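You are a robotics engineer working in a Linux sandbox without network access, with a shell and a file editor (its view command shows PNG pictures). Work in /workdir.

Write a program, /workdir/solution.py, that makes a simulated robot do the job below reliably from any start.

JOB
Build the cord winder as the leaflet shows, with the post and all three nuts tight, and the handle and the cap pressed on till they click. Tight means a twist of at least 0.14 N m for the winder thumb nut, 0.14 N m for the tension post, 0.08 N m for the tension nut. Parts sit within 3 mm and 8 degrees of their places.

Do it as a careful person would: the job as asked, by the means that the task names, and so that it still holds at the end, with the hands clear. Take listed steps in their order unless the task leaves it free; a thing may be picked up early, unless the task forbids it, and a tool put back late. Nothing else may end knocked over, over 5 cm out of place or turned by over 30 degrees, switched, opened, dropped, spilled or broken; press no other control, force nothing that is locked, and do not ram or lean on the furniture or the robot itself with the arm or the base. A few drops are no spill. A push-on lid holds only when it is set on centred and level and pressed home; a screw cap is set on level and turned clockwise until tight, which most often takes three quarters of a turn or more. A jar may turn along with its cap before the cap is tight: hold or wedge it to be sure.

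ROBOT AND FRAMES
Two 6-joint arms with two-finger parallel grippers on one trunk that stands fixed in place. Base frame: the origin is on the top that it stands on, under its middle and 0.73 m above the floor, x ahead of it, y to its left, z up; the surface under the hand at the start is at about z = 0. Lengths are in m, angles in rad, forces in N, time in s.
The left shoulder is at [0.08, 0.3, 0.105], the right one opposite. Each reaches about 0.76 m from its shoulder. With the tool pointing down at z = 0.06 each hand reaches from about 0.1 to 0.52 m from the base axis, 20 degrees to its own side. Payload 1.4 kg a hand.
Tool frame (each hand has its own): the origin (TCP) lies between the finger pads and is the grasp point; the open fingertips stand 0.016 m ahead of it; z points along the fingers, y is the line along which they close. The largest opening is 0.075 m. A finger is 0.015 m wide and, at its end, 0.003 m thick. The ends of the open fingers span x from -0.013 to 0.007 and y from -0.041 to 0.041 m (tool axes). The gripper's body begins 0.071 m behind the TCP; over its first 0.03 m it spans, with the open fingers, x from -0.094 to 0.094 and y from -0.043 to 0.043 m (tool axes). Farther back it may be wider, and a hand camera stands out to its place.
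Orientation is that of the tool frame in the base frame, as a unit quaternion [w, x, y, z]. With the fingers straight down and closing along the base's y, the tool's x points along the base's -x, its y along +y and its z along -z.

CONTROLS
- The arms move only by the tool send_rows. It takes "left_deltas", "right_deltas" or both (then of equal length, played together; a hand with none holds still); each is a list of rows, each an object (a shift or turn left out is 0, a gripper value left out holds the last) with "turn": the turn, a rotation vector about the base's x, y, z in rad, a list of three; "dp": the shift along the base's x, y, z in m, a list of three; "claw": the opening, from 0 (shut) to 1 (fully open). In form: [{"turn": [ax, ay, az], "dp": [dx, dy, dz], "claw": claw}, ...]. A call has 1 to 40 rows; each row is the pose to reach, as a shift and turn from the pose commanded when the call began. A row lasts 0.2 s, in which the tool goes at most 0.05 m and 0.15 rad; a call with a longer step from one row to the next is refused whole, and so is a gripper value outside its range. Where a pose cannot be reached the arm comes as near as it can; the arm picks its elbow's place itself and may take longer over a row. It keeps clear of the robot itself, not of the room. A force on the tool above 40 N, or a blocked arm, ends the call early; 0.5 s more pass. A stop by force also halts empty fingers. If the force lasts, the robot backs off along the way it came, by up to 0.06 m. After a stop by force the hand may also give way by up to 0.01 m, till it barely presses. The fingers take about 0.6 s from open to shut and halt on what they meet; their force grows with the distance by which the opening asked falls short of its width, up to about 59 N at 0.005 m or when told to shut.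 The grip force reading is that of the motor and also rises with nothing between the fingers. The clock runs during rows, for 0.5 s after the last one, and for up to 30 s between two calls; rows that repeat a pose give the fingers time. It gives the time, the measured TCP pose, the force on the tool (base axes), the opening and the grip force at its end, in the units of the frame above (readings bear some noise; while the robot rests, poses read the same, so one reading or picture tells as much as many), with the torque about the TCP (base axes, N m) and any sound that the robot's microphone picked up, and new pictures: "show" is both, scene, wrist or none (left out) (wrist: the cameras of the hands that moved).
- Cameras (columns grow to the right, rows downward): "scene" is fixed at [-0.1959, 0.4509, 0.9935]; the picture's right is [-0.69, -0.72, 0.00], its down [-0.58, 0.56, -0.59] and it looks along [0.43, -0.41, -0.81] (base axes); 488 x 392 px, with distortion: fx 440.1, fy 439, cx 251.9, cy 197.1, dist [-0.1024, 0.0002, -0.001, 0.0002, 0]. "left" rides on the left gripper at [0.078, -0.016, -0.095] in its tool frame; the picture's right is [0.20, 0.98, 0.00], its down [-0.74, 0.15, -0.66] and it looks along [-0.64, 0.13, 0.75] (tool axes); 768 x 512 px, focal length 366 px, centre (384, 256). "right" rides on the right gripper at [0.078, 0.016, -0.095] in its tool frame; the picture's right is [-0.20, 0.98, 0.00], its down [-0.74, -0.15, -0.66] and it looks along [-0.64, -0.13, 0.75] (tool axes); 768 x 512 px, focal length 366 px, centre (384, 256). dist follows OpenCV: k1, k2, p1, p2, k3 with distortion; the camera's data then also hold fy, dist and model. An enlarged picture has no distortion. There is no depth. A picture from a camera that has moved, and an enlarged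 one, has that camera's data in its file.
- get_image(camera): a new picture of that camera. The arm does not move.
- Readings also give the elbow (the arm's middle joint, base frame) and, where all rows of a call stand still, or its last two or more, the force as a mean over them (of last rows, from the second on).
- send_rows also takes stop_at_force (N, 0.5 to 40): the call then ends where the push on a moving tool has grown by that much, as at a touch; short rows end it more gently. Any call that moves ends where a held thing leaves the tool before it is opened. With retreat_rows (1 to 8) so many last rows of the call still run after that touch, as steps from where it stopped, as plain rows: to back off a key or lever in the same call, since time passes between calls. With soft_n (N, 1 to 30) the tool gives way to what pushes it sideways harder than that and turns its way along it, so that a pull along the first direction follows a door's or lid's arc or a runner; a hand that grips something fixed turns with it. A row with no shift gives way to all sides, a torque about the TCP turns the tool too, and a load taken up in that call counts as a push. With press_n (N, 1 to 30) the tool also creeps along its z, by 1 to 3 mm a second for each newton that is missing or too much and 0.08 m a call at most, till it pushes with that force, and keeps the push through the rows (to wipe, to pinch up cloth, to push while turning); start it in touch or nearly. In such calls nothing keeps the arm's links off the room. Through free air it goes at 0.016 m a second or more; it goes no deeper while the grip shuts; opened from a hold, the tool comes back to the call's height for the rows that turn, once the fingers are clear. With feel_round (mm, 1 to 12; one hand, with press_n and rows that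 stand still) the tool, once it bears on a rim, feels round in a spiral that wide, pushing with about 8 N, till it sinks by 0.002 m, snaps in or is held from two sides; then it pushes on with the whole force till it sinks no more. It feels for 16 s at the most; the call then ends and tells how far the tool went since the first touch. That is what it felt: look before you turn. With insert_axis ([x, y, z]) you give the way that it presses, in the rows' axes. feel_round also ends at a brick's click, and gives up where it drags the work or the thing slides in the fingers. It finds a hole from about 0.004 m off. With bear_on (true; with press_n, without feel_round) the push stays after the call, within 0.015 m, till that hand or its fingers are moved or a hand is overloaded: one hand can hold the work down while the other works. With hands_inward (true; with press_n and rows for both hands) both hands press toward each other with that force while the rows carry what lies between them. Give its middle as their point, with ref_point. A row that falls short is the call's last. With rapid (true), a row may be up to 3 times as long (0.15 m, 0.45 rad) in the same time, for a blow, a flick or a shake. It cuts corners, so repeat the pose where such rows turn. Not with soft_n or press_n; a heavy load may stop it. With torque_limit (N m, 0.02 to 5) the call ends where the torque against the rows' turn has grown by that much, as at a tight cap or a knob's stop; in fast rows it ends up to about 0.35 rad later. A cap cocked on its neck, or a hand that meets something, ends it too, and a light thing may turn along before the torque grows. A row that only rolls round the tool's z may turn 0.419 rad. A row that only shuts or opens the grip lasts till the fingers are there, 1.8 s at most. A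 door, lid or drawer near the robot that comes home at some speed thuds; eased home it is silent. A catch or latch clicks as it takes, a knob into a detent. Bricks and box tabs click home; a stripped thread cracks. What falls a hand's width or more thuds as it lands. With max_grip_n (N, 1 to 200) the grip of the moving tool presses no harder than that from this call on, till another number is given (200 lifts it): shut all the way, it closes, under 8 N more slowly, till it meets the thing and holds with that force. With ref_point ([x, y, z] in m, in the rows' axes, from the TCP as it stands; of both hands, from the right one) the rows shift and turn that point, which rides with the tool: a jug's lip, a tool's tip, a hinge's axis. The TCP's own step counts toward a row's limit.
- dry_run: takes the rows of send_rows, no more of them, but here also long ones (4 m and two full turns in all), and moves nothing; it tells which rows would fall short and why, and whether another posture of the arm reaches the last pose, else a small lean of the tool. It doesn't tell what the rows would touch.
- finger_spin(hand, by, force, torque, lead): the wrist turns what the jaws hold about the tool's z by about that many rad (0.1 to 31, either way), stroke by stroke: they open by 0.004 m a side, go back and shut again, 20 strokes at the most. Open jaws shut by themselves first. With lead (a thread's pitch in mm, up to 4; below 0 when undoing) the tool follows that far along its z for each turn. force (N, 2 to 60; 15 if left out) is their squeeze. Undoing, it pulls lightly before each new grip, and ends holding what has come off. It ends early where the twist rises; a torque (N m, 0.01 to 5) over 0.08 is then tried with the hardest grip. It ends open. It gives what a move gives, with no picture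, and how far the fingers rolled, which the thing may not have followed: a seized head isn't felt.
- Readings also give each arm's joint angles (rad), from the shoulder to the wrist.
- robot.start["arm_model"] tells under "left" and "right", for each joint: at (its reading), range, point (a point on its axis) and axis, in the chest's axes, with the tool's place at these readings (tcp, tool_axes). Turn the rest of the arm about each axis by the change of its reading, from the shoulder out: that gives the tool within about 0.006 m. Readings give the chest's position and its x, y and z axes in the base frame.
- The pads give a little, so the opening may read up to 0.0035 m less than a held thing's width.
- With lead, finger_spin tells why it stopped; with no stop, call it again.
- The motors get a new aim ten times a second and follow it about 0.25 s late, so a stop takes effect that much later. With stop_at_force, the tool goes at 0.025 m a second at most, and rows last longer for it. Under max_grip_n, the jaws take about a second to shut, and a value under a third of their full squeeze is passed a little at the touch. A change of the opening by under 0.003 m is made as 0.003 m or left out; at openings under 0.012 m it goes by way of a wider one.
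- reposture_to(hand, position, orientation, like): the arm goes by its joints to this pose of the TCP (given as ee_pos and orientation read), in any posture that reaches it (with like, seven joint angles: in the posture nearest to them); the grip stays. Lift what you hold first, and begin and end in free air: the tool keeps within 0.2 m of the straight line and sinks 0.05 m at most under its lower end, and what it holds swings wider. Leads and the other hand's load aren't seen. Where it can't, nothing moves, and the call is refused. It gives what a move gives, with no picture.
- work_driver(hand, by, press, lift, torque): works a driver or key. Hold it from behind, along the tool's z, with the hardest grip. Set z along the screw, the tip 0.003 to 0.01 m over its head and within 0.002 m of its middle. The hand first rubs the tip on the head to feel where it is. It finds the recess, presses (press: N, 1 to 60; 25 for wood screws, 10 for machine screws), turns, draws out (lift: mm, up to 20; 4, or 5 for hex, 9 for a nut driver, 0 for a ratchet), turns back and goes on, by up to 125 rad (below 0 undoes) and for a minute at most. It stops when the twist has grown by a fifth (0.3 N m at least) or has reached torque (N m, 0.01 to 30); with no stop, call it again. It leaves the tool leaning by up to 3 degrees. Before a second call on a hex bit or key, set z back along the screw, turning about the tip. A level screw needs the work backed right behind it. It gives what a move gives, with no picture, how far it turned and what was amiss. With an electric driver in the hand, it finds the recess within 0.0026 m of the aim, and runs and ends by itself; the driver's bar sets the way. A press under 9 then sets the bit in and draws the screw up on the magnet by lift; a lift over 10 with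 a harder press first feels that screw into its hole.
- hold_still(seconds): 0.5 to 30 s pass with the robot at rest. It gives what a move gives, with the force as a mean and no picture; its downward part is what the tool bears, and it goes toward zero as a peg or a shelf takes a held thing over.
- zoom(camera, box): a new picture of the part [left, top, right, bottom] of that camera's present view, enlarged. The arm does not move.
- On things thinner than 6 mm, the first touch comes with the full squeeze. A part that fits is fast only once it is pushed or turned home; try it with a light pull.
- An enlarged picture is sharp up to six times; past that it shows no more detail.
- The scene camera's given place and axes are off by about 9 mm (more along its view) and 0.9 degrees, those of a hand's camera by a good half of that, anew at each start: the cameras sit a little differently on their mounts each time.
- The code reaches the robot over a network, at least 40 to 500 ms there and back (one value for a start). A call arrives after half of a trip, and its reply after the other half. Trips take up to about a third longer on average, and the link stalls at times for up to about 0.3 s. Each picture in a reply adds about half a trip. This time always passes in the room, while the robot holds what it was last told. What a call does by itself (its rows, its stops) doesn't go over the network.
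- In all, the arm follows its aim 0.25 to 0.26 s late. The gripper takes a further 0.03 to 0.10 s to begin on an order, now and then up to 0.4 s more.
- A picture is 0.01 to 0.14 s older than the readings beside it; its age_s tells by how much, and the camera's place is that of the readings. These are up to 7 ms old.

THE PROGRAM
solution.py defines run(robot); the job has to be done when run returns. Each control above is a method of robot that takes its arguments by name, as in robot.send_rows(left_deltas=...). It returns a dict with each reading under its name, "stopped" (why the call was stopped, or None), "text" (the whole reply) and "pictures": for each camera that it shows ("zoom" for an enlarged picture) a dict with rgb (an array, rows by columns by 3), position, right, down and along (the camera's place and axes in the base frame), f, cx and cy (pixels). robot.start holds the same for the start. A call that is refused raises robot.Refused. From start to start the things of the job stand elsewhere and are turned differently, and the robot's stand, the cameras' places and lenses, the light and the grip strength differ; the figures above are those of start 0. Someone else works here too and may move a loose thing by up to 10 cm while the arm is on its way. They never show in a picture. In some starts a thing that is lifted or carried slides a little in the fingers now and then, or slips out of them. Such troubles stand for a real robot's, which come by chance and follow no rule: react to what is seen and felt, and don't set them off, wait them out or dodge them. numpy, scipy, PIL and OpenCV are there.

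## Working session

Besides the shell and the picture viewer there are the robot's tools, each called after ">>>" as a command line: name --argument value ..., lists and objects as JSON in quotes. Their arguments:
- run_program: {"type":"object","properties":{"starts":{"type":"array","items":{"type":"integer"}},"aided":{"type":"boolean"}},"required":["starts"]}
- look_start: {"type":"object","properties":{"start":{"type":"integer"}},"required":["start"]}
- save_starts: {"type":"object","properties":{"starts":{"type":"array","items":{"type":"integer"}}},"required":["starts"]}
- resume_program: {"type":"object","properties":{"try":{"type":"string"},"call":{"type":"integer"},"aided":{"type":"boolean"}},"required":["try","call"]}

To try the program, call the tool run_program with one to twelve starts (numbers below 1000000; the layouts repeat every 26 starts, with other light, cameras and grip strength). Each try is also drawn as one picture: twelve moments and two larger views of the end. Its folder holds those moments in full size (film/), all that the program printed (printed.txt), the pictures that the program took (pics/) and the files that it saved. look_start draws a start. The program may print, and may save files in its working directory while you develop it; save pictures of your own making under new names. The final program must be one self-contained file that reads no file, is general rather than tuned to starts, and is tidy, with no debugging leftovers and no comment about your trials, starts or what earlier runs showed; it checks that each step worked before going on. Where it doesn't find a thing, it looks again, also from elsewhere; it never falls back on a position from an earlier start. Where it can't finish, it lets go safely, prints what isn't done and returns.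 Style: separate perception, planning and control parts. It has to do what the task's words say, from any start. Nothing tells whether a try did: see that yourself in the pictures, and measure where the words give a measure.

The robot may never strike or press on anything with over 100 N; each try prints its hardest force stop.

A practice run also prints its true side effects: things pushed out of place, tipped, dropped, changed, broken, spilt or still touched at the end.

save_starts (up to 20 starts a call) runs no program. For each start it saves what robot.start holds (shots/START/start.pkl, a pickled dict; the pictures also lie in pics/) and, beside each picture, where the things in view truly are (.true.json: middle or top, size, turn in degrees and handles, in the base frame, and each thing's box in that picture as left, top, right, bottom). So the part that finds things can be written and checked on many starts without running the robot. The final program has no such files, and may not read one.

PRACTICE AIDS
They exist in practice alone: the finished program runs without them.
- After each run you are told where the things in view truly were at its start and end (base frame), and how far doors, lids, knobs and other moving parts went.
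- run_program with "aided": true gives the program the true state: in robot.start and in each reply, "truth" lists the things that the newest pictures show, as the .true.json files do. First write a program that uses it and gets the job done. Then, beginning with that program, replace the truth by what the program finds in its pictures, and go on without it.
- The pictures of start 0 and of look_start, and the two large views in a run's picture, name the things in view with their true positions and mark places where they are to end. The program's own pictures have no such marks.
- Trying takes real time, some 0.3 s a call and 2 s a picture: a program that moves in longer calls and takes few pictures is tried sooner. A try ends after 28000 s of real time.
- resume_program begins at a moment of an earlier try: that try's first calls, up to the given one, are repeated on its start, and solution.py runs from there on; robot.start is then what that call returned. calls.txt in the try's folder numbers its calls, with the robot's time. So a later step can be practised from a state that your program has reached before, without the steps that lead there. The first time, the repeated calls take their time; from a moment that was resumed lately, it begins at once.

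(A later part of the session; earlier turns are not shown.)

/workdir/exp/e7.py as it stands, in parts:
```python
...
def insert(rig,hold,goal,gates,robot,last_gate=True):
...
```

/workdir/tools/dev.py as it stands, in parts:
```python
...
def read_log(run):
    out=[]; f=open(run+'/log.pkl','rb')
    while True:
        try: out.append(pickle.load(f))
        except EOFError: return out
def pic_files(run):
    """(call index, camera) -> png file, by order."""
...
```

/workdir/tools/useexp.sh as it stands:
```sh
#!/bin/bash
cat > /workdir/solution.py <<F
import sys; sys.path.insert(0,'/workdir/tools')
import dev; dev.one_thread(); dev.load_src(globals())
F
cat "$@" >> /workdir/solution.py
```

```bash
cd /workdir && tools/useexp.sh exp/common.py exp/e7.py && head -5 solution.py && free -m
```

```text
import sys; sys.path.insert(0,'/workdir/tools')
import dev; dev.one_thread(); dev.load_src(globals())
import time, pickle, traceback
KN={'crank wheel':CRANK,'idler gear':IDLER,'reel pinion':PINION,'drive flange':DRIVE_FLANGE,'reel core':CORE,'top flange':TOP_FLANGE,'tension disc':DISC,'tension spring':SPRING,'cord guide':GUIDE,'winder thumb nut':THUMB_NUT,'idler cap':CAP,'crank handle':HANDLE,'tension post':POST,'tension nut':TENSION_NUT}
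def startup(robot):
               total        used        free      shared  buff/cache   available
Mem:            3984         333        3613          13         257        3651
Swap:              0           0           0
```

>>> run_program --starts '[0,2,4,7,9,11]' --aided true

```text
start 0: the program ran to its end; ended at 191 s after 80 calls; force stops 0; side effects: none; picture: runs/010_start0/film.png
truly, at the start (base frame, m): crank wheel middle [0.36, 0.375, 0.031], turned 93.0 degrees; idler gear middle [0.113, 0.041, 0.01], turned -129.0 degrees; reel pinion middle [0.378, -0.035, 0.035], turned 163.0 degrees; drive flange middle [0.37, -0.268, 0.006], turned -70.0 degrees; tension disc middle [0.254, -0.345, 0.02], turned -90.0 degrees; tension disc middle [0.254, -0.41, 0.023], turned -90.0 degrees; cord guide middle [0.37, -0.472, 0.041], turned -90.0 degrees; idler cap middle [0.297, 0.078, 0.006], turned -105.0 degrees; crank handle middle [0.137, 0.191, 0.009], turned -176.0 degrees; winder thumb nut middle [0.432, -0.392, 0.007], turned 179.0 degrees; tension post middle [0.192, -0.563, 0.009], turned -130.0 degrees; tension nut middle [0.19, -0.183, 0.007], turned 134.0 degrees; winder parts board middle [0.295, -0.398, 0.013], turned -90.0 degrees; cord winder leaflet middle [0.541, -0.149, 0.133], turned -86.0 degrees; cord cone middle [0.6, -0.43, 0.083], turned -90.0 degrees; cord cone middle [0.59, -0.545, 0.083], turned -90.0 degrees
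truly, at the end (base frame, m): crank wheel middle [0.36, 0.375, 0.031], turned 93.0 degrees; idler gear middle [0.113, 0.041, 0.01], turned -129.0 degrees; reel pinion middle [0.28, -0.126, 0.051], turned 171.0 degrees; drive flange middle [0.37, -0.268, 0.006], turned -70.0 degrees; tension disc middle [0.254, -0.345, 0.02], turned -90.0 degrees; tension disc middle [0.254, -0.41, 0.023], turned -90.0 degrees; winder thumb nut middle [0.236, -0.456, 0.019], turned -66.0 degrees; idler cap middle [0.297, 0.078, 0.006], turned -105.0 degrees; crank handle middle [0.137, 0.191, 0.009], turned -176.0 degrees; winder thumb nut middle [0.432, -0.392, 0.007], turned 179.0 degrees; tension nut middle [0.19, -0.183, 0.007], turned 134.0 degrees; cord winder leaflet middle [0.541, -0.149, 0.133], turned -86.0 degrees; winder parts board middle [0.295, -0.398, 0.013], turned -90.0 degrees
reel pinion right
 inspect reel pinion sup 0.67 tilt 0.1 z -0.6
 plans [np.float64(1.0), np.float64(1.6)]
  in hand [ 0.4 -0.2 -0.9 -0.1  0.9 -0.2] gap 14.2 lean 17
  plate sup 0.80 vis 0.61 [-0.61  0.6  -0.22 -0.06  0.02  0.05]
  gate 80.4 try 0 [ 0.1  0.3 82. ] [ 1.   0.4 74.3] PASS [1.4, 0.7, 0.6]
  gate 71.5 try 0 [ 0.2 -0.4 73.5] [ 0.4 -0.6 65. ] PASS [2.0, 1.6, 1.6]
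  end [-1.2 -0.2  0.1] [1.2, 0.2, 4.6]
  after sup 0.70 [ 1.2  0.6 -1.7  0.  -0.2  5.9]
idler gear right
 inspect idler gear sup 0.85 tilt 179.9 z -11.2
 plans [inf, inf]
Traceback (most recent call last):
  File "solution.py", line 128, in run
    try: build(rig,parts,robot,range(11))
         ~~~~~^^^^^^^^^^^^^^^^^^^^^^^^^^^
  File "solution.py", line 108, in build
    stage(rig,part,[seat_arm],robot)
    ~~~~~^^^^^^^^^^^^^^^^^^^^^^^^^^^
  File "solution.py", line 55, in stage
    raise Trouble('no staging for '+k.name)
<run_path>.Trouble: no staging for idler gear
cpu 12.375969306

start 2: the program ran to its end; ended at 137 s after 55 calls; force stops 0; side effects: none; picture: runs/010_start2/film.png
truly, at the start (base frame, m): crank wheel middle [0.219, -0.128, 0.031], turned 126.0 degrees; idler gear middle [0.153, 0.041, 0.01], turned 90.0 degrees; reel pinion middle [0.249, 0.091, 0.035], turned -19.0 degrees; drive flange middle [0.316, -0.272, 0.006], turned -110.0 degrees; reel core middle [0.31, -0.174, 0.022], turned -77.0 degrees; top flange middle [0.357, -0.512, 0.006], turned 11.0 degrees; tension disc middle [0.494, -0.276, 0.02], turned -45.0 degrees; tension disc middle [0.54, -0.322, 0.023], turned -45.0 degrees; tension spring middle [0.41, -0.155, 0.021], turned -19.0 degrees; cord guide middle [0.666, -0.284, 0.041], turned -45.0 degrees; winder thumb nut middle [0.617, -0.454, 0.007], turned -46.0 degrees; idler cap middle [0.1, -0.005, 0.006], turned -77.0 degrees; crank handle middle [0.085, -0.071, 0.009], turned -133.0 degrees; winder thumb nut middle [0.348, -0.332, 0.007], turned -28.0 degrees; tension post middle [0.714, -0.215, 0.009], turned -142.0 degrees; tension nut middle [0.532, -0.515, 0.007], turned 51.0 degrees
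truly, at the end (base frame, m): crank wheel middle [0.219, -0.128, 0.031], turned 126.0 degrees; idler gear middle [0.153, 0.041, 0.01], turned 90.0 degrees; reel pinion middle [0.249, 0.091, 0.035], turned -19.0 degrees; drive flange middle [0.316, -0.272, 0.006], turned -110.0 degrees; reel core middle [0.31, -0.174, 0.022], turned -77.0 degrees; top flange middle [0.357, -0.512, 0.006], turned 11.0 degrees; tension disc middle [0.494, -0.276, 0.02], turned -45.0 degrees; tension disc middle [0.54, -0.322, 0.023], turned -45.0 degrees; tension spring middle [0.383, -0.117, 0.021], turned -3.0 degrees; cord guide middle [0.666, -0.284, 0.041], turned -45.0 degrees; winder thumb nut middle [0.617, -0.454, 0.007], turned -46.0 degrees; idler cap middle [0.1, -0.005, 0.006], turned -77.0 degrees; crank handle middle [0.085, -0.071, 0.009], turned -133.0 degrees; winder thumb nut middle [0.348, -0.332, 0.007], turned -28.0 degrees; tension post middle [0.714, -0.215, 0.009], turned -142.0 degrees; tension nut middle [0.532, -0.515, 0.007], turned 51.0 degrees
 inspect tension spring sup 0.60 tilt 3.9 z 12.5
 stage tension spring right cost 0.8 lean 8 to tilt 0
Traceback (most recent call last):
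  File "solution.py", line 90, in build
    inspect(rig,p,robot); stage(rig,p,[nearest_arm(rig,cal.plate[:3,3])],robot)
                          ~~~~~^^^^^^^^^^^^^^^^^^^^^^^^^^^^^^^^^^^^^^^^^^^^^^^^
  File "solution.py", line 54, in stage
    h=Hold.take(rig,part,best[1]); h.set_down(best[2](h.grasp)); return
  File "/workdir/src/j_skills.py", line 23, in take
    raise Trouble(f"the {part.kind.name} is not where it was")
<run_path>.Trouble: the tension spring is not where it was
cpu 11.219788786

start 4: the program ran to its end; ended at 209 s after 100 calls; force stops 0; side effects: none; picture: runs/010_start4/film.png
truly, at the start (base frame, m): crank wheel middle [0.252, 0.383, 0.031], turned 65.0 degrees; idler gear middle [0.439, 0.475, 0.01], turned 138.0 degrees; reel pinion middle [0.137, 0.162, 0.035], turned -167.0 degrees; drive flange middle [0.25, 0.145, 0.021], turned 152.0 degrees; reel core middle [0.128, 0.082, 0.022], turned 178.0 degrees; top flange middle [0.257, -0.285, 0.006], turned 102.0 degrees; tension disc middle [0.254, -0.095, 0.02], turned -90.0 degrees; tension disc middle [0.254, -0.16, 0.023], turned -90.0 degrees; tension spring middle [0.424, -0.102, 0.007], turned 77.0 degrees; cord guide middle [0.37, -0.222, 0.041], turned -90.0 degrees; winder thumb nut middle [0.409, -0.021, 0.007], turned -179.0 degrees; crank handle middle [0.346, 0.441, 0.009], turned -169.0 degrees; winder thumb nut middle [0.111, -0.004, 0.007], turned -37.0 degrees; tension post middle [0.124, -0.228, 0.009], turned -87.0 degrees; tension nut middle [0.121, -0.179, 0.007], turned 168.0 degrees; cord winder leaflet middle [0.545, 0.158, 0.133], turned -87.0 degrees
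truly, at the end (base frame, m): crank wheel middle [0.252, 0.383, 0.031], turned 65.0 degrees; idler gear middle [0.439, 0.475, 0.01], turned 138.0 degrees; drive flange middle [0.097, -0.079, 0.028], turned -59.0 degrees; reel core middle [0.128, 0.082, 0.022], turned 178.0 degrees; top flange middle [0.257, -0.285, 0.006], turned 102.0 degrees; tension disc middle [0.254, -0.095, 0.02], turned -90.0 degrees; tension disc middle [0.254, -0.16, 0.023], turned -90.0 degrees; tension spring middle [0.424, -0.102, 0.007], turned 77.0 degrees; cord guide middle [0.37, -0.222, 0.041], turned -90.0 degrees; winder thumb nut middle [0.409, -0.021, 0.007], turned -179.0 degrees; crank handle middle [0.346, 0.441, 0.009], turned -169.0 degrees; winder thumb nut middle [0.111, -0.004, 0.007], turned -37.0 degrees; tension post middle [0.124, -0.228, 0.009], turned -87.0 degrees; tension nut middle [0.121, -0.179, 0.007], turned 168.0 degrees; winder parts board middle [0.295, -0.148, 0.013], turned -90.0 degrees; cord winder leaflet middle [0.545, 0.158, 0.133], turned -87.0 degrees
 inspect drive flange sup 0.63 tilt 176.5 z 7.9
 stage drive flange left cost 10.7 lean 143 to tilt 90
reel pinion left
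 inspect reel pinion sup 0.72 tilt 0.2 z -0.9
 plans [np.float64(1.8), np.float64(1.1)]
  in hand [-0.6 -0.1  0.4  0.  -0.  -0.1] gap 14.4 lean 16
  plate sup 0.68 vis 0.46 [-0.03 -0.97 -0.38 -0.08 -0.05 -0.03]
  gate 80.4 try 0 [ 0.5  0.1 82. ] [-0.2 -0.8 73.3] PASS [0.9, -1.0, 0.4]
  gate 71.5 try 0 [-0.1 -0.3 73.8] [ 1.1 -1.  69.7] blocked [-0.3, -1.2, 4.8]
  gate 71.5 try 1 [-0.   0.3 72.3] [ 0.   0.2 64.5] PASS [1.0, -1.1, 1.4]
  end [-0.8  0.3 -0.8] [0.1, 1.0, 2.1]
  after sup 0.69 [ 0.5 -0.6 -1.6 -0.  -0.1 -0. ]
idler gear left
 inspect idler gear sup 0.80 tilt 179.3 z -10.5
 plans [inf, inf]
Traceback (most recent call last):
  File "solution.py", line 128, in run
    try: build(rig,parts,robot,range(11))
         ~~~~~^^^^^^^^^^^^^^^^^^^^^^^^^^^
  File "solution.py", line 108, in build
    stage(rig,part,[seat_arm],robot)
    ~~~~~^^^^^^^^^^^^^^^^^^^^^^^^^^^
  File "solution.py", line 55, in stage
    raise Trouble('no staging for '+k.name)
<run_path>.Trouble: no staging for idler gear
cpu 17.127384474

start 7: the program ran to its end; ended at 242 s after 105 calls; force stops 0; side effects: none; picture: runs/010_start7/film.png
truly, at the start (base frame, m): crank wheel middle [0.446, -0.05, 0.031], turned -137.0 degrees; idler gear middle [0.161, 0.059, 0.01], turned -82.0 degrees; reel pinion middle [0.314, 0.075, 0.035], turned 172.0 degrees; drive flange middle [0.523, -0.459, 0.006], turned -98.0 degrees; reel core middle [0.569, -0.177, 0.022], turned 73.0 degrees; top flange middle [0.395, -0.249, 0.006], turned 95.0 degrees; tension disc middle [0.527, -0.292, 0.02], turned -53.0 degrees; tension disc middle [0.566, -0.344, 0.023], turned -53.0 degrees; tension spring middle [0.38, -0.327, 0.007], turned 138.0 degrees; cord guide middle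 [0.696, -0.323, 0.041], turned -53.0 degrees; winder thumb nut middle [0.491, -0.116, 0.007], turned 173.0 degrees; idler cap middle [0.266, 0.103, 0.006], turned -155.0 degrees; crank handle middle [0.119, 0.122, 0.009], turned -63.0 degrees; winder thumb nut middle [0.34, -0.299, 0.007], turned 158.0 degrees; tension post middle [0.391, -0.128, 0.023], turned 27.0 degrees; tension nut middle [0.266, -0.15, 0.007], turned -62.0 degrees
truly, at the end (base frame, m): crank wheel middle [0.446, -0.05, 0.031], turned -137.0 degrees; idler gear middle [0.161, 0.059, 0.01], turned -82.0 degrees; reel pinion middle [0.358, -0.103, 0.051], turned 161.0 degrees; drive flange middle [0.523, -0.459, 0.006], turned -98.0 degrees; reel core middle [0.569, -0.177, 0.022], turned 73.0 degrees; top flange middle [0.395, -0.249, 0.006], turned 95.0 degrees; tension disc middle [0.527, -0.292, 0.02], turned -53.0 degrees; tension disc middle [0.566, -0.344, 0.023], turned -53.0 degrees; tension spring middle [0.38, -0.327, 0.007], turned 138.0 degrees; winder thumb nut middle [0.491, -0.116, 0.007], turned 173.0 degrees; idler cap middle [0.266, 0.103, 0.006], turned -155.0 degrees; crank handle middle [0.119, 0.122, 0.009], turned -63.0 degrees; winder thumb nut middle [0.34, -0.299, 0.007], turned 158.0 degrees; tension post middle [0.325, -0.396, 0.009], turned -31.0 degrees; tension nut middle [0.266, -0.15, 0.007], turned -62.0 degrees; cord winder leaflet middle [0.538, 0.097, 0.133], turned -44.0 degrees
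 inspect tension post sup 0.49 tilt 90.0 z 13.4
 stage tension post right cost 1.3 lean 82 to tilt 90
reel pinion right
 inspect reel pinion sup 0.68 tilt 0.3 z -0.4
 plans [np.float64(1.1), np.float64(1.7)]
  in hand [-0.8 -0.   0.2 -0.1 -0.3 -0.2] gap 14.3 lean 15
  plate sup 0.79 vis 0.53 [ 0.25  0.7  -0.33  0.15 -0.17 -0.06]
  gate 80.4 try 0 [-0.   0.7 79.8] [ 1.9  1.  71.3] PASS [1.5, 1.1, 0.7]
  gate 71.5 try 0 [-0.4  0.1 70.8] [-0.1 -0.1 63.6] PASS [2.5, 1.0, 1.0]
  end [-0.8  0.2 -1. ] [-0.5, -0.2, 1.9]
  after sup 0.71 [ 0.5  0.4 -1.9  0.1 -0.  -3.9]
idler gear right
 inspect idler gear sup 0.83 tilt 179.6 z -11.6
 plans [inf, inf]
Traceback (most recent call last):
  File "solution.py", line 128, in run
    try: build(rig,parts,robot,range(11))
         ~~~~~^^^^^^^^^^^^^^^^^^^^^^^^^^^
  File "solution.py", line 108, in build
    stage(rig,part,[seat_arm],robot)
    ~~~~~^^^^^^^^^^^^^^^^^^^^^^^^^^^
  File "solution.py", line 55, in stage
    raise Trouble('no staging for '+k.name)
<run_path>.Trouble: no staging for idler gear
cpu 13.842202457

start 9: the program ran to its end; ended at 706 s after 409 calls; force stops 0; side effects: none; picture: runs/010_start9/film.png
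truly, at the start (base frame, m): crank wheel middle [0.323, 0.26, 0.031], turned -113.0 degrees; idler gear middle [0.167, 0.113, 0.01], turned -22.0 degrees; reel pinion middle [0.108, -0.06, 0.035], turned -118.0 degrees; drive flange middle [0.167, -0.236, 0.006], turned -87.0 degrees; reel core middle [0.198, -0.578, 0.017], turned 83.0 degrees; top flange middle [0.481, -0.416, 0.006], turned -31.0 degrees; tension disc middle [0.211, -0.384, 0.02], turned -95.0 degrees; tension disc middle [0.205, -0.449, 0.023], turned -95.0 degrees; cord guide middle [0.314, -0.521, 0.041], turned -95.0 degrees; idler cap middle [0.277, 0.147, 0.006], turned 147.0 degrees; crank handle middle [0.329, 0.111, 0.009], turned 13.0 degrees; winder thumb nut middle [0.347, -0.092, 0.007], turned -128.0 degrees; tension post middle [0.356, -0.132, 0.009], turned 37.0 degrees; tension nut middle [0.281, -0.146, 0.021], turned -95.0 degrees; cord winder leaflet middle [0.551, -0.123, 0.133], turned -92.0 degrees; winder parts board middle [0.247, -0.44, 0.013], turned -95.0 degrees
truly, at the end (base frame, m): crank wheel middle [0.29, -0.022, 0.047], turned -164.0 degrees; idler gear middle [0.28, -0.086, 0.026], turned -11.0 degrees; reel pinion middle [0.28, -0.126, 0.051], turned -150.0 degrees; drive flange middle [0.138, -0.063, 0.006], turned 18.0 degrees; reel core middle [0.198, -0.578, 0.017], turned 83.0 degrees; top flange middle [0.481, -0.416, 0.006], turned -31.0 degrees; tension disc middle [0.211, -0.384, 0.02], turned -95.0 degrees; tension disc middle [0.205, -0.449, 0.023], turned -95.0 degrees; tension spring middle [0.177, -0.153, 0.007], turned -23.0 degrees; cord guide middle [0.314, -0.521, 0.041], turned -95.0 degrees; winder thumb nut middle [0.263, -0.549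, 0.007], turned -175.0 degrees; idler cap middle [0.28, -0.085, 0.042], turned -168.0 degrees; crank handle middle [0.409, -0.028, 0.01], turned -104.0 degrees; winder thumb nut middle [0.28, -0.025, 0.067], turned 76.0 degrees; tension post middle [0.355, -0.132, 0.009], turned 41.0 degrees; tension nut middle [0.371, -0.285, 0.007], turned 89.0 degrees
-1.8  0.5 27.1] [-2.1  0.  25.4] blocked [1.7, 1.8, 6.8]
  gate 24.0 try 2 [ 0.   0.3 26.4] [-1.   0.2 25.2] blocked [1.7, 2.7, 5.9]
  gate 24.0 try 3 [ 0.5  0.3 27.1] [-0.4  0.4 25.2] blocked [2.0, 3.1, 5.3]
  press 8 [-0.4  0.8 24.8] [1.0, 2.3, 9.6] []
  press 16 [-0.4  1.1 24.6] [0.0, 0.8, 15.0] []
  press 24 [-1.6  1.1 22.8] [0.7, 1.1, 17.2] []
  press 30 [-1.8  1.2 20.7] [-0.1, -0.8, 21.0] []
  press 30 [-0.9  1.2 19.8] [0.3, -0.6, 22.4] []
  after sup 0.04 [  8.9  11.2 -40.    0.1  -0.1   0.4]
idler cap right
 inspect idler cap sup 0.86 tilt 0.2 z -0.6
 plans [inf, np.float64(0.6)]
  in hand [ 0.2  0.1 -0.4  0.1  0.4  0.1] gap 17.0 lean 0
  plate sup 0.75 vis 0.39 [-0.73 -0.23  0.77 -0.37  0.09  0.05]
  gate 7.4 try 0 [ 0.  -0.1 10.7] [-0.7  0.2  3.2] PASS [0.5, -0.3, 0.0]
  press 8 [-1.6  0.6  1.8] [1.0, -3.0, 10.2] []
  press 16 [-1.8  1.5 -0.1] [0.0, -1.2, 13.5] ['heard: snap']
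  press 24 [-2.6  2.2 -1.2] [-0.4, -0.4, 18.7] []
  press 30 [-2.7  3.4 -2.9] [-0.6, -0.8, 19.6] []
  press 30 [-2.3  3.9 -3.7] [1.0, -1.9, 21.7] []
  after sup 0.85 [ 0.  -0.2  2.3 -0.5  0.8  1. ]
thumb nut right
 inspect thumb nut sup 0.70 tilt 0.3 z -2.1
 plans [np.float64(2.6), inf]
  in hand [-2.7 -0.4  1.4  0.1  1.1 -0.4] gap 22.4 lean 7
  plate sup 0.85 vis 0.49 [-0.73  0.44  0.76 -0.09 -0.01 -0.  ]
  gate 9.0 try 0 [-0.9  0.3 11.3] [-0.8 -1.1  5.4] PASS [1.1, 1.4, 1.6]
  spin [-4.1 -3.5 -7. ] ['fingers rolled: 2.688', 'strokes: 3'] ['fingers rolled: 2.688']
  after sup 0.60 [-1.1 -0.9  1.1  0.1  0.6  3.3]
drive flange right
 inspect drive flange sup 0.60 tilt 179.3 z -6.4
 plans [inf, inf]
 stage drive flange right cost 2.8 lean 180 to tilt 180
 inspect drive flange sup 0.66 tilt 179.7 z -5.8
 plans [inf, inf]
 stage drive flange right cost 2.5 lean 180 to tilt 180
 inspect drive flange sup 0.63 tilt 179.8 z -5.8
 plans [inf, inf]
 stage drive flange right cost 2.5 lean 180 to tilt 180
 inspect drive flange sup 0.49 tilt 175.7 z -7.0
 plans [inf, inf]
 stage drive flange left cost 4.3 lean 172 to tilt 180
Traceback (most recent call last):
  File "solution.py", line 128, in run
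    try: build(rig,parts,robot,range(11))
         ~~~~~^^^^^^^^^^^^^^^^^^^^^^^^^^^
  File "solution.py", line 109, in build
    hold=Hold.take(rig,part,taking); arm=hold.arm
  File "/workdir/src/j_skills.py", line 16, in take
    arm, grasp = rig.arms[taking.arm.side], taking.grasp
                          ^^^^^^^^^^
AttributeError: 'NoneType' object has no attribute 'arm'
cpu 29.293691754

start 11: the program ran to its end; ended at 164 s after 84 calls; force stops 0; side effects: none; picture: runs/010_start11/film.png
truly, at the start (base frame, m): crank wheel middle [0.262, 0.19, 0.031], turned 157.0 degrees; idler gear middle [0.15, -0.209, 0.01], turned 5.0 degrees; reel pinion middle [-0.038, 0.148, 0.035], turned 157.0 degrees; drive flange middle [0.441, -0.022, 0.006], turned 122.0 degrees; reel core middle [0.36, -0.351, 0.022], turned 36.0 degrees; top flange middle [0.693, -0.372, 0.006], turned -133.0 degrees; tension disc middle [0.494, -0.276, 0.02], turned -45.0 degrees; tension disc middle [0.54, -0.322, 0.023], turned -45.0 degrees; tension spring middle [0.427, -0.26, 0.007], turned 117.0 degrees; cord guide middle [0.666, -0.284, 0.041], turned -45.0 degrees; winder thumb nut middle [0.475, -0.192, 0.007], turned 31.0 degrees; idler cap middle [0.132, 0.086, 0.006], turned 106.0 degrees; crank handle middle [0.204, -0.119, 0.009], turned 58.0 degrees; winder thumb nut middle [0.31, -0.177, 0.007], turned -85.0 degrees; tension post middle [0.512, -0.141, 0.009], turned -175.0 degrees; tension nut middle [0.365, -0.416, 0.007], turned -90.0 degrees
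truly, at the end (base frame, m): crank wheel middle [0.262, 0.19, 0.031], turned 157.0 degrees; idler gear middle [0.15, -0.209, 0.01], turned 5.0 degrees; reel pinion middle [0.358, -0.103, 0.051], turned -105.0 degrees; drive flange middle [0.441, -0.022, 0.006], turned 122.0 degrees; reel core middle [0.36, -0.351, 0.022], turned 36.0 degrees; top flange middle [0.693, -0.372, 0.006], turned -133.0 degrees; tension disc middle [0.494, -0.276, 0.02], turned -45.0 degrees; tension disc middle [0.54, -0.322, 0.023], turned -45.0 degrees; tension spring middle [0.427, -0.26, 0.007], turned 117.0 degrees; cord guide middle [0.666, -0.284, 0.041], turned -45.0 degrees; winder thumb nut middle [0.475, -0.192, 0.007], turned 31.0 degrees; idler cap middle [0.132, 0.086, 0.006], turned 106.0 degrees; crank handle middle [0.204, -0.119, 0.009], turned 58.0 degrees; winder thumb nut middle [0.31, -0.177, 0.007], turned -85.0 degrees; tension post middle [0.512, -0.141, 0.009], turned -175.0 degrees; tension nut middle [0.365, -0.416, 0.007], turned -90.0 degrees
reel pinion right
 inspect reel pinion sup 0.69 tilt 0.2 z -0.9
 plans [np.float64(2.1), np.float64(1.8)]
  in hand [ 0.6 -0.5  0.  -0.4  0.6 -1.3] gap 14.3 lean 34
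  plate sup 0.74 vis 0.21 [-1.08  0.52  1.24 -0.04  0.14 -0.2 ]
  gate 80.4 try 0 [-0.1 -0.8 77.8] [-1.2 -1.8 71.7] PASS [1.9, -2.9, 0.8]
  gate 71.5 try 0 [-1.3  2.2 73.7] [-1.5  0.1 64.2] PASS [2.2, -2.8, 1.3]
  end [-2.8  0.8  6.3] [0.4, 2.1, 1.9]
  after sup 0.81 [-2.3 -0.  -3.   2.2  2.5  0.3]
idler gear right
 inspect idler gear sup 0.89 tilt 179.8 z -11.4
 plans [inf, inf]
Traceback (most recent call last):
  File "solution.py", line 128, in run
    try: build(rig,parts,robot,range(11))
         ~~~~~^^^^^^^^^^^^^^^^^^^^^^^^^^^
  File "solution.py", line 108, in build
    stage(rig,part,[seat_arm],robot)
    ~~~~~^^^^^^^^^^^^^^^^^^^^^^^^^^^
  File "solution.py", line 55, in stage
    raise Trouble('no staging for '+k.name)
<run_path>.Trouble: no staging for idler gear
cpu 12.492360539
```

```bash
cd /workdir && head -60 runs/010_start9/printed.txt; ls runs/010_start9 runs/010_start9/film
```

```text
 inspect tension nut sup 0.67 tilt 0.5 z 11.5
 stage tension nut right cost 0.9 lean 8 to tilt 0
reel pinion right
 inspect reel pinion sup 0.71 tilt 0.2 z -0.9
 plans [np.float64(1.0), np.float64(1.4)]
  in hand [-0.2 -0.5 -0.3  0.3  0.8  0.3] gap 14.3 lean 16
  plate sup 0.63 vis 0.62 [-0.54  0.25 -0.85 -0.13  0.04 -0.03]
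  gate 80.4 try 0 [ 1.1 -1.  82.7] [ 1.3 -1.1 73.7] PASS [1.3, 0.6, 0.3]
  gate 71.5 try 0 [ 1.   0.  72.6] [ 0.2  0.3 65.1] PASS [2.1, 0.8, 1.8]
  end [-1.4 -0.3  0.5] [0.0, 0.4, 4.1]
  after sup 0.73 [ 1.6  0.6 -1.6  0.2 -0.3 -0.3]
idler gear right
 inspect idler gear sup 0.82 tilt 0.1 z -1.5
 plans [np.float64(0.7), np.float64(0.7)]
  in hand [-0.1 -0.2 -0.9 -0.1  0.5 -0.4] gap 18.4 lean 17
  plate sup 0.69 vis 0.37 [-0.03 -0.2   0.49  0.01 -0.16 -0.04]
  gate 26.4 try 0 [ 0.3  0.5 27.7] [ 0.5  0.4 20.5] PASS [-0.1, 0.1, 0.3]
  gate 19.5 try 0 [-0.5  0.2 20.7] [-1.   0.  13.9] PASS [0.4, 0.6, 0.4]
  gate 9.7 try 0 [-0.5 -0.3 12. ] [-1.5 -0.   8.5] blocked [1.3, 1.0, 4.2]
  gate 9.7 try 1 [-0.9 -0.4  9.7] [-1.6 -0.6  8.4] blocked [-0.4, -0.4, 4.4]
  gate 9.7 try 2 [-1.1 -0.4 10.3] [-1.5 -0.2  8.6] blocked [0.4, -0.5, 4.5]
  gate 9.7 try 3 [-1.3 -0.6 11. ] [-1.2 -0.1  4.4] PASS [1.2, 0.6, 0.8]
  end [-1.5 -0.2 -0.6] [1.2, 1.0, 3.1]
  after sup 0.64 [ 0.3  2.1 -2.5  0.  -0.1  1.3]
crank wheel right
 inspect crank wheel sup 0.68 tilt 0.2 z -1.8
 plans [inf, np.float64(0.7)]
  in hand [ 0.3  0.3  0.2 -0.2 -0.2 -0.3] gap 25.2 lean 8
  plate sup 0.83 vis 0.62 [ 0.41 -0.35  0.14  0.02  0.41 -0.03]
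  gate 48.0 try 0 [-0.3 -0.6 48.3] [-0.4 -1.1 41.9] PASS [-0.5, 0.1, 0.4]
  gate 39.5 try 0 [-0.9 -0.2 40.7] [-0.2 -1.1 31.8] PASS [0.3, -0.3, 0.2]
  gate 9.7 try 0 [-0.  -1.1 12.7] [-0.4 -0.9  4. ] PASS [0.2, -0.1, -0.5]
  end [ 0.2 -0.9 -0.5] [-0.6, -0.5, 2.5]
  after sup 0.73 [-0.2  0.4 -1.1 -0.4 -0.4  0.2]
crank handle right
 inspect crank handle sup 0.48 tilt 90.5 z -2.3
 plans [inf, inf]
 stage crank handle left cost 0.6 lean 91 to tilt 87
 inspect crank handle sup 0.51 tilt 87.4 z 1.4
 plans [inf, inf]
 stage crank handle left cost 3.0 lean 50 to tilt 0
 inspect crank handle sup 0.30 tilt 87.4 z 0.1
 plans [inf, inf]
 stage crank handle left cost 2.8 lean 46 to tilt 0
 inspect crank handle sup 0.70 tilt 4.5 z 3.3
 plans [np.float64(0.9), np.float64(0.9)]
  in hand [ 0.3 -0.1 -1.2  0.  -0.9 -0.3] gap 18.0 lean 7
  plate sup 0.78 vis 0.22 [-0.33 -1.6  -0.4  -0.07  0.03  0.13]
  gate 24.0 try 0 [-0.4  0.3 27.1] [-0.6  0.1 25.4] blocked [2.9, 1.7, 4.3]
  gate 24.0 try 1 [-1.8  0.5 27.1] [-2.1  0.  25.4] blocked [1.7, 1.8, 6.8]
  gate 24.0 try 2 [ 0.   0.3 26.4] [-1.   0.2 25.2] blocked [1.7, 2.7, 5.9]
  gate 24.0 try 3 [ 0.5  0.3 27.1] [-0.4  0.4 25.2] blocked [2.0, 3.1, 5.3]
  press 8 [-0.4  0.8 24.8] [1.0, 2.3, 9.6] []
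  press 16 [-0.4  1.1 24.6] [0.0, 0.8, 15.0] []
  press 24 [-1.6  1.1 22.8] [0.7, 1.1, 17.2] []
  press 30 [-1.8  1.2 20.7] [-0.1, -0.8, 21.0] []
  press 30 [-0.9  1.2 19.8] [0.3, -0.6, 22.4] []
  after sup 0.04 [  8.9  11.2 -40.    0.1  -0.1   0.4]
idler cap right
 inspect idler cap sup 0.86 tilt 0.2 z -0.6
runs/010_start9:
calls.txt
film
film.png
log.pkl
pics
printed.txt
solution.py

runs/010_start9/film:
00_0s.png
01_28s.png
02_63s.png
03_88s.png
04_117s.png
05_158s.png
06_218s.png
07_269s.png
08_339s.png
09_423s.png
10_588s.png
11_706s.png
```

View /workdir/runs/010_start9/film.png

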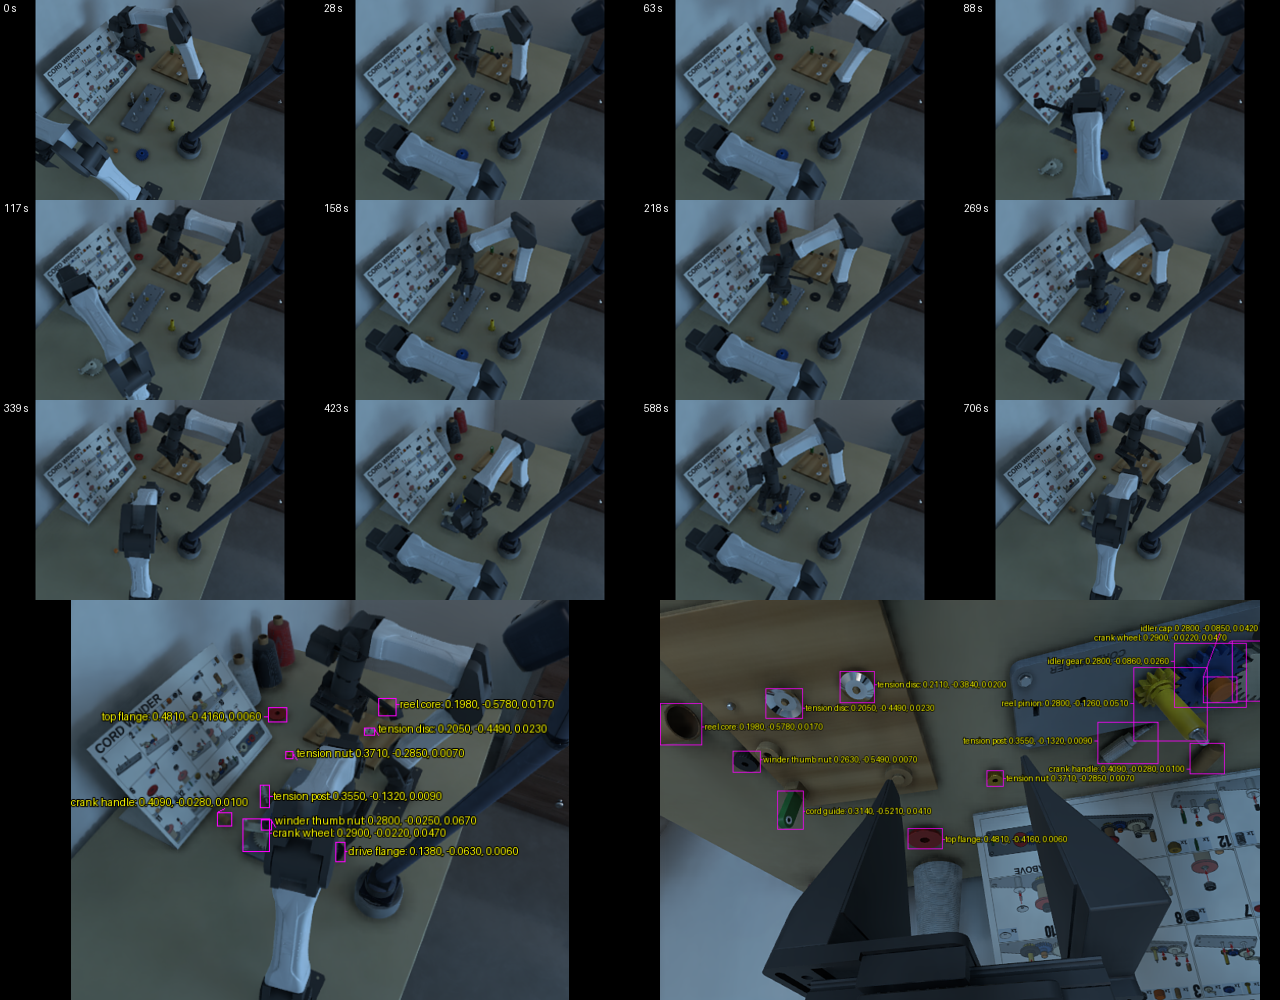

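```bash
cd /workdir && cat tools/mont.py tools/viz.py tools/hdr.py; cat runs/010_start9/calls.txt | sed -n 1,5p; python3 - <<'E'
import sys; sys.path.insert(0,'tools')
import dev
L=dev.read_log('runs/010_start9'); F=dev.pic_files('runs/010_start9')
for n,name,kw,r,t in L:
    if name.startswith('note') and name!='note:gate': print(n,name,kw.get('name'),[F.get((m,'zoom')) for m in (n,n-1) if (m,'zoom') in F])
    if name=='finger_spin': print(kw,r['text'])
E
```

```text
import sys, cv2, numpy as np
def mont(files,out,cols=3,scale=1.0,gamma=0.7):
    import os
    if os.path.exists(out): os.remove(out)
    ims=[]
    for f in files:
        im=cv2.imread(f) if isinstance(f,str) else f
        im=(255*(im/255.)**gamma).astype(np.uint8)
        if scale!=1: im=cv2.resize(im,None,fx=scale,fy=scale,interpolation=cv2.INTER_AREA if scale<1 else cv2.INTER_CUBIC)
        if isinstance(f,str): cv2.putText(im,f[-34:],(3,12),0,0.42,(0,255,255),1)
        ims.append(im)
    h=max(i.shape[0] for i in ims); w=max(i.shape[1] for i in ims)
    rows=(len(ims)+cols-1)//cols
    M=np.zeros((rows*h,cols*w,3),np.uint8)
    for k,i in enumerate(ims):
        M[k//cols*h:k//cols*h+i.shape[0],k%cols*w:k%cols*w+i.shape[1]]=i
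    cv2.imwrite(out,M)
if __name__=='__main__':
    mont(sys.argv[4:],sys.argv[1],int(sys.argv[2]),float(sys.argv[3]))
import cv2, numpy as np, os
def overlay(g,pic,items,gamma=0.7,scale=1,others=(),count=700,crop=None):
    im=(255*(pic.rgb[:,:,::-1]/255.)**gamma).astype(np.uint8)
    allpx=[]
    for it in items:
        mesh,T=it[:2]
        e=g['Edges'](pic,mesh,T,others,count)
        if len(e): allpx.append((e.drawn(T)[0],it[2] if len(it)>2 else (0,255,0)))
    x0=y0=0
    if crop is not None and allpx:
        P=np.vstack([p for p,c in allpx]); c=(P.min(0)+P.max(0))/2; h=max(np.ptp(P,axis=0).max()/2*1.25,20)
        x0,y0=c-h; scale=crop/(2*h)
        im=cv2.warpAffine(im,np.array([[scale,0,-x0*scale],[0,scale,-y0*scale]]),(crop,crop),flags=cv2.INTER_CUBIC)
    elif scale!=1:
        im=cv2.warpAffine(im,np.array([[scale,0,0],[0,scale,0]],float),(int(pic.width*scale),int(pic.height*scale)),flags=cv2.INTER_CUBIC)
    im=np.ascontiguousarray(im)
    for P,c in allpx:
        for p in (P-[x0,y0])*scale:
            x,y=int(round(p[0])),int(round(p[1]))
            if 0<=x<im.shape[1] and 0<=y<im.shape[0]: im[y,x]=c; im[y,min(x+1,im.shape[1]-1)]=c
    return im
def sheet(ims,out,cols,labels=None):
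    if os.path.exists(out): os.remove(out)
    h=max(i.shape[0] for i in ims); w=max(i.shape[1] for i in ims)
    M=np.zeros(((len(ims)+cols-1)//cols*h,cols*w,3),np.uint8)
    for k,i in enumerate(ims):
        i=np.ascontiguousarray(i)
        if labels: cv2.putText(i,str(labels[k]),(3,12),0,0.42,(0,255,255),1)
        M[k//cols*h:k//cols*h+i.shape[0],k%cols*w:k%cols*w+i.shape[1]]=i
    cv2.imwrite(out,M)
import sys,time,pickle,json,glob,os; sys.path.insert(0,'/workdir/tools')
import dev,viz; dev.load_src(globals())
np.set_printoptions(precision=2,suppress=True,linewidth=170)
U6=np.array([1e3]*3+[1/DEG]*3)

1 1.5 s reposture_to
2 3.0 s reposture_to
3 6.9 s send_rows
4 7.0 s get_image
5 12.1 s send_rows
52 note:cal None []
56 note:part tension nut ['runs/010_start9/pics/076_zoom.png']
75 note:part reel pinion ['runs/010_start9/pics/098_zoom.png']
85 note:hover reel pinion ['runs/010_start9/pics/109_zoom.png']
103 note:after reel pinion ['runs/010_start9/pics/129_zoom.png']
106 note:part idler gear ['runs/010_start9/pics/132_zoom.png']
117 note:hover idler gear ['runs/010_start9/pics/145_zoom.png']
143 note:after idler gear ['runs/010_start9/pics/173_zoom.png']
147 note:part crank wheel ['runs/010_start9/pics/177_zoom.png']
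157 note:hover crank wheel ['runs/010_start9/pics/188_zoom.png']
174 note:after crank wheel ['runs/010_start9/pics/206_zoom.png']
177 note:part crank handle ['runs/010_start9/pics/210_zoom.png']
197 note:part crank handle ['runs/010_start9/pics/231_zoom.png']
215 note:part crank handle ['runs/010_start9/pics/250_zoom.png']
237 note:part crank handle ['runs/010_start9/pics/274_zoom.png']
248 note:hover crank handle ['runs/010_start9/pics/286_zoom.png']
274 note:after crank handle ['runs/010_start9/pics/313_zoom.png']
278 note:part idler cap ['runs/010_start9/pics/317_zoom.png']
289 note:hover idler cap ['runs/010_start9/pics/329_zoom.png']
302 note:after idler cap ['runs/010_start9/pics/342_zoom.png']
306 note:part thumb nut ['runs/010_start9/pics/347_zoom.png']
319 note:hover thumb nut ['runs/010_start9/pics/360_zoom.png']
{'hand': 'right', 'by': 31, 'force': 15, 'torque': 0.2, 'lead': 1} clock: 587.9
left_ee_pos: [0.199, 0.2999, 0.1714]
left_orientation: [0.074, -0.002, 0.997, 0.0]
left_contact_force: [1.7, -0.7, 1.1]
left_mean force: [1.04, -0.79, 1.05]
left_moment: [0.04, -0.02, 0.03]
left_finger_gap: 0.0248
left_finger_force: 0.1
left_joint angles: [0.0, -0.449, 0.0, 1.969, 1.475, 1.571, 0.003]
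left_elbow: [-0.0348, 0.3001, 0.3431]
right_ee_pos: [0.2801, -0.0307, 0.0804]
right_orientation: [-0.069, 0.556, 0.828, 0.009]
right_contact_force: [0.6, -0.4, 0.3]
right_mean force: [0.86, 0.16, 0.36]
right_moment: [0.0, 0.03, 0.05]
right_finger_gap: 0.0751
right_finger_force: 0.1
right_joint angles: [0.7, 0.251, 0.0, 1.747, 1.166, 1.435, 1.881]
right_elbow: [0.1259, -0.2451, 0.3611]
chest position: [0.0001, 0.0003, 0.1049]
chest axes: [[1.0, 0.0, 0.0], [0.0, 1.0, 0.0], [0.0, 0.0, 1.0]]
fingers rolled: 2.688
strokes: 3
332 note:after thumb nut ['runs/010_start9/pics/375_zoom.png']
335 note:part drive flange ['runs/010_start9/pics/378_zoom.png']
354 note:part drive flange ['runs/010_start9/pics/398_zoom.png']
372 note:part drive flange ['runs/010_start9/pics/417_zoom.png']
390 note:part drive flange ['runs/010_start9/pics/435_zoom.png']
```

```bash
cd /workdir && P=runs/010_start9/pics; python3 tools/mont.py v/m.png 3 0.6 $P/{210,231,250,274,286,313,329,342,360,375,378,188}_zoom.png
```

```text
(no output)
```

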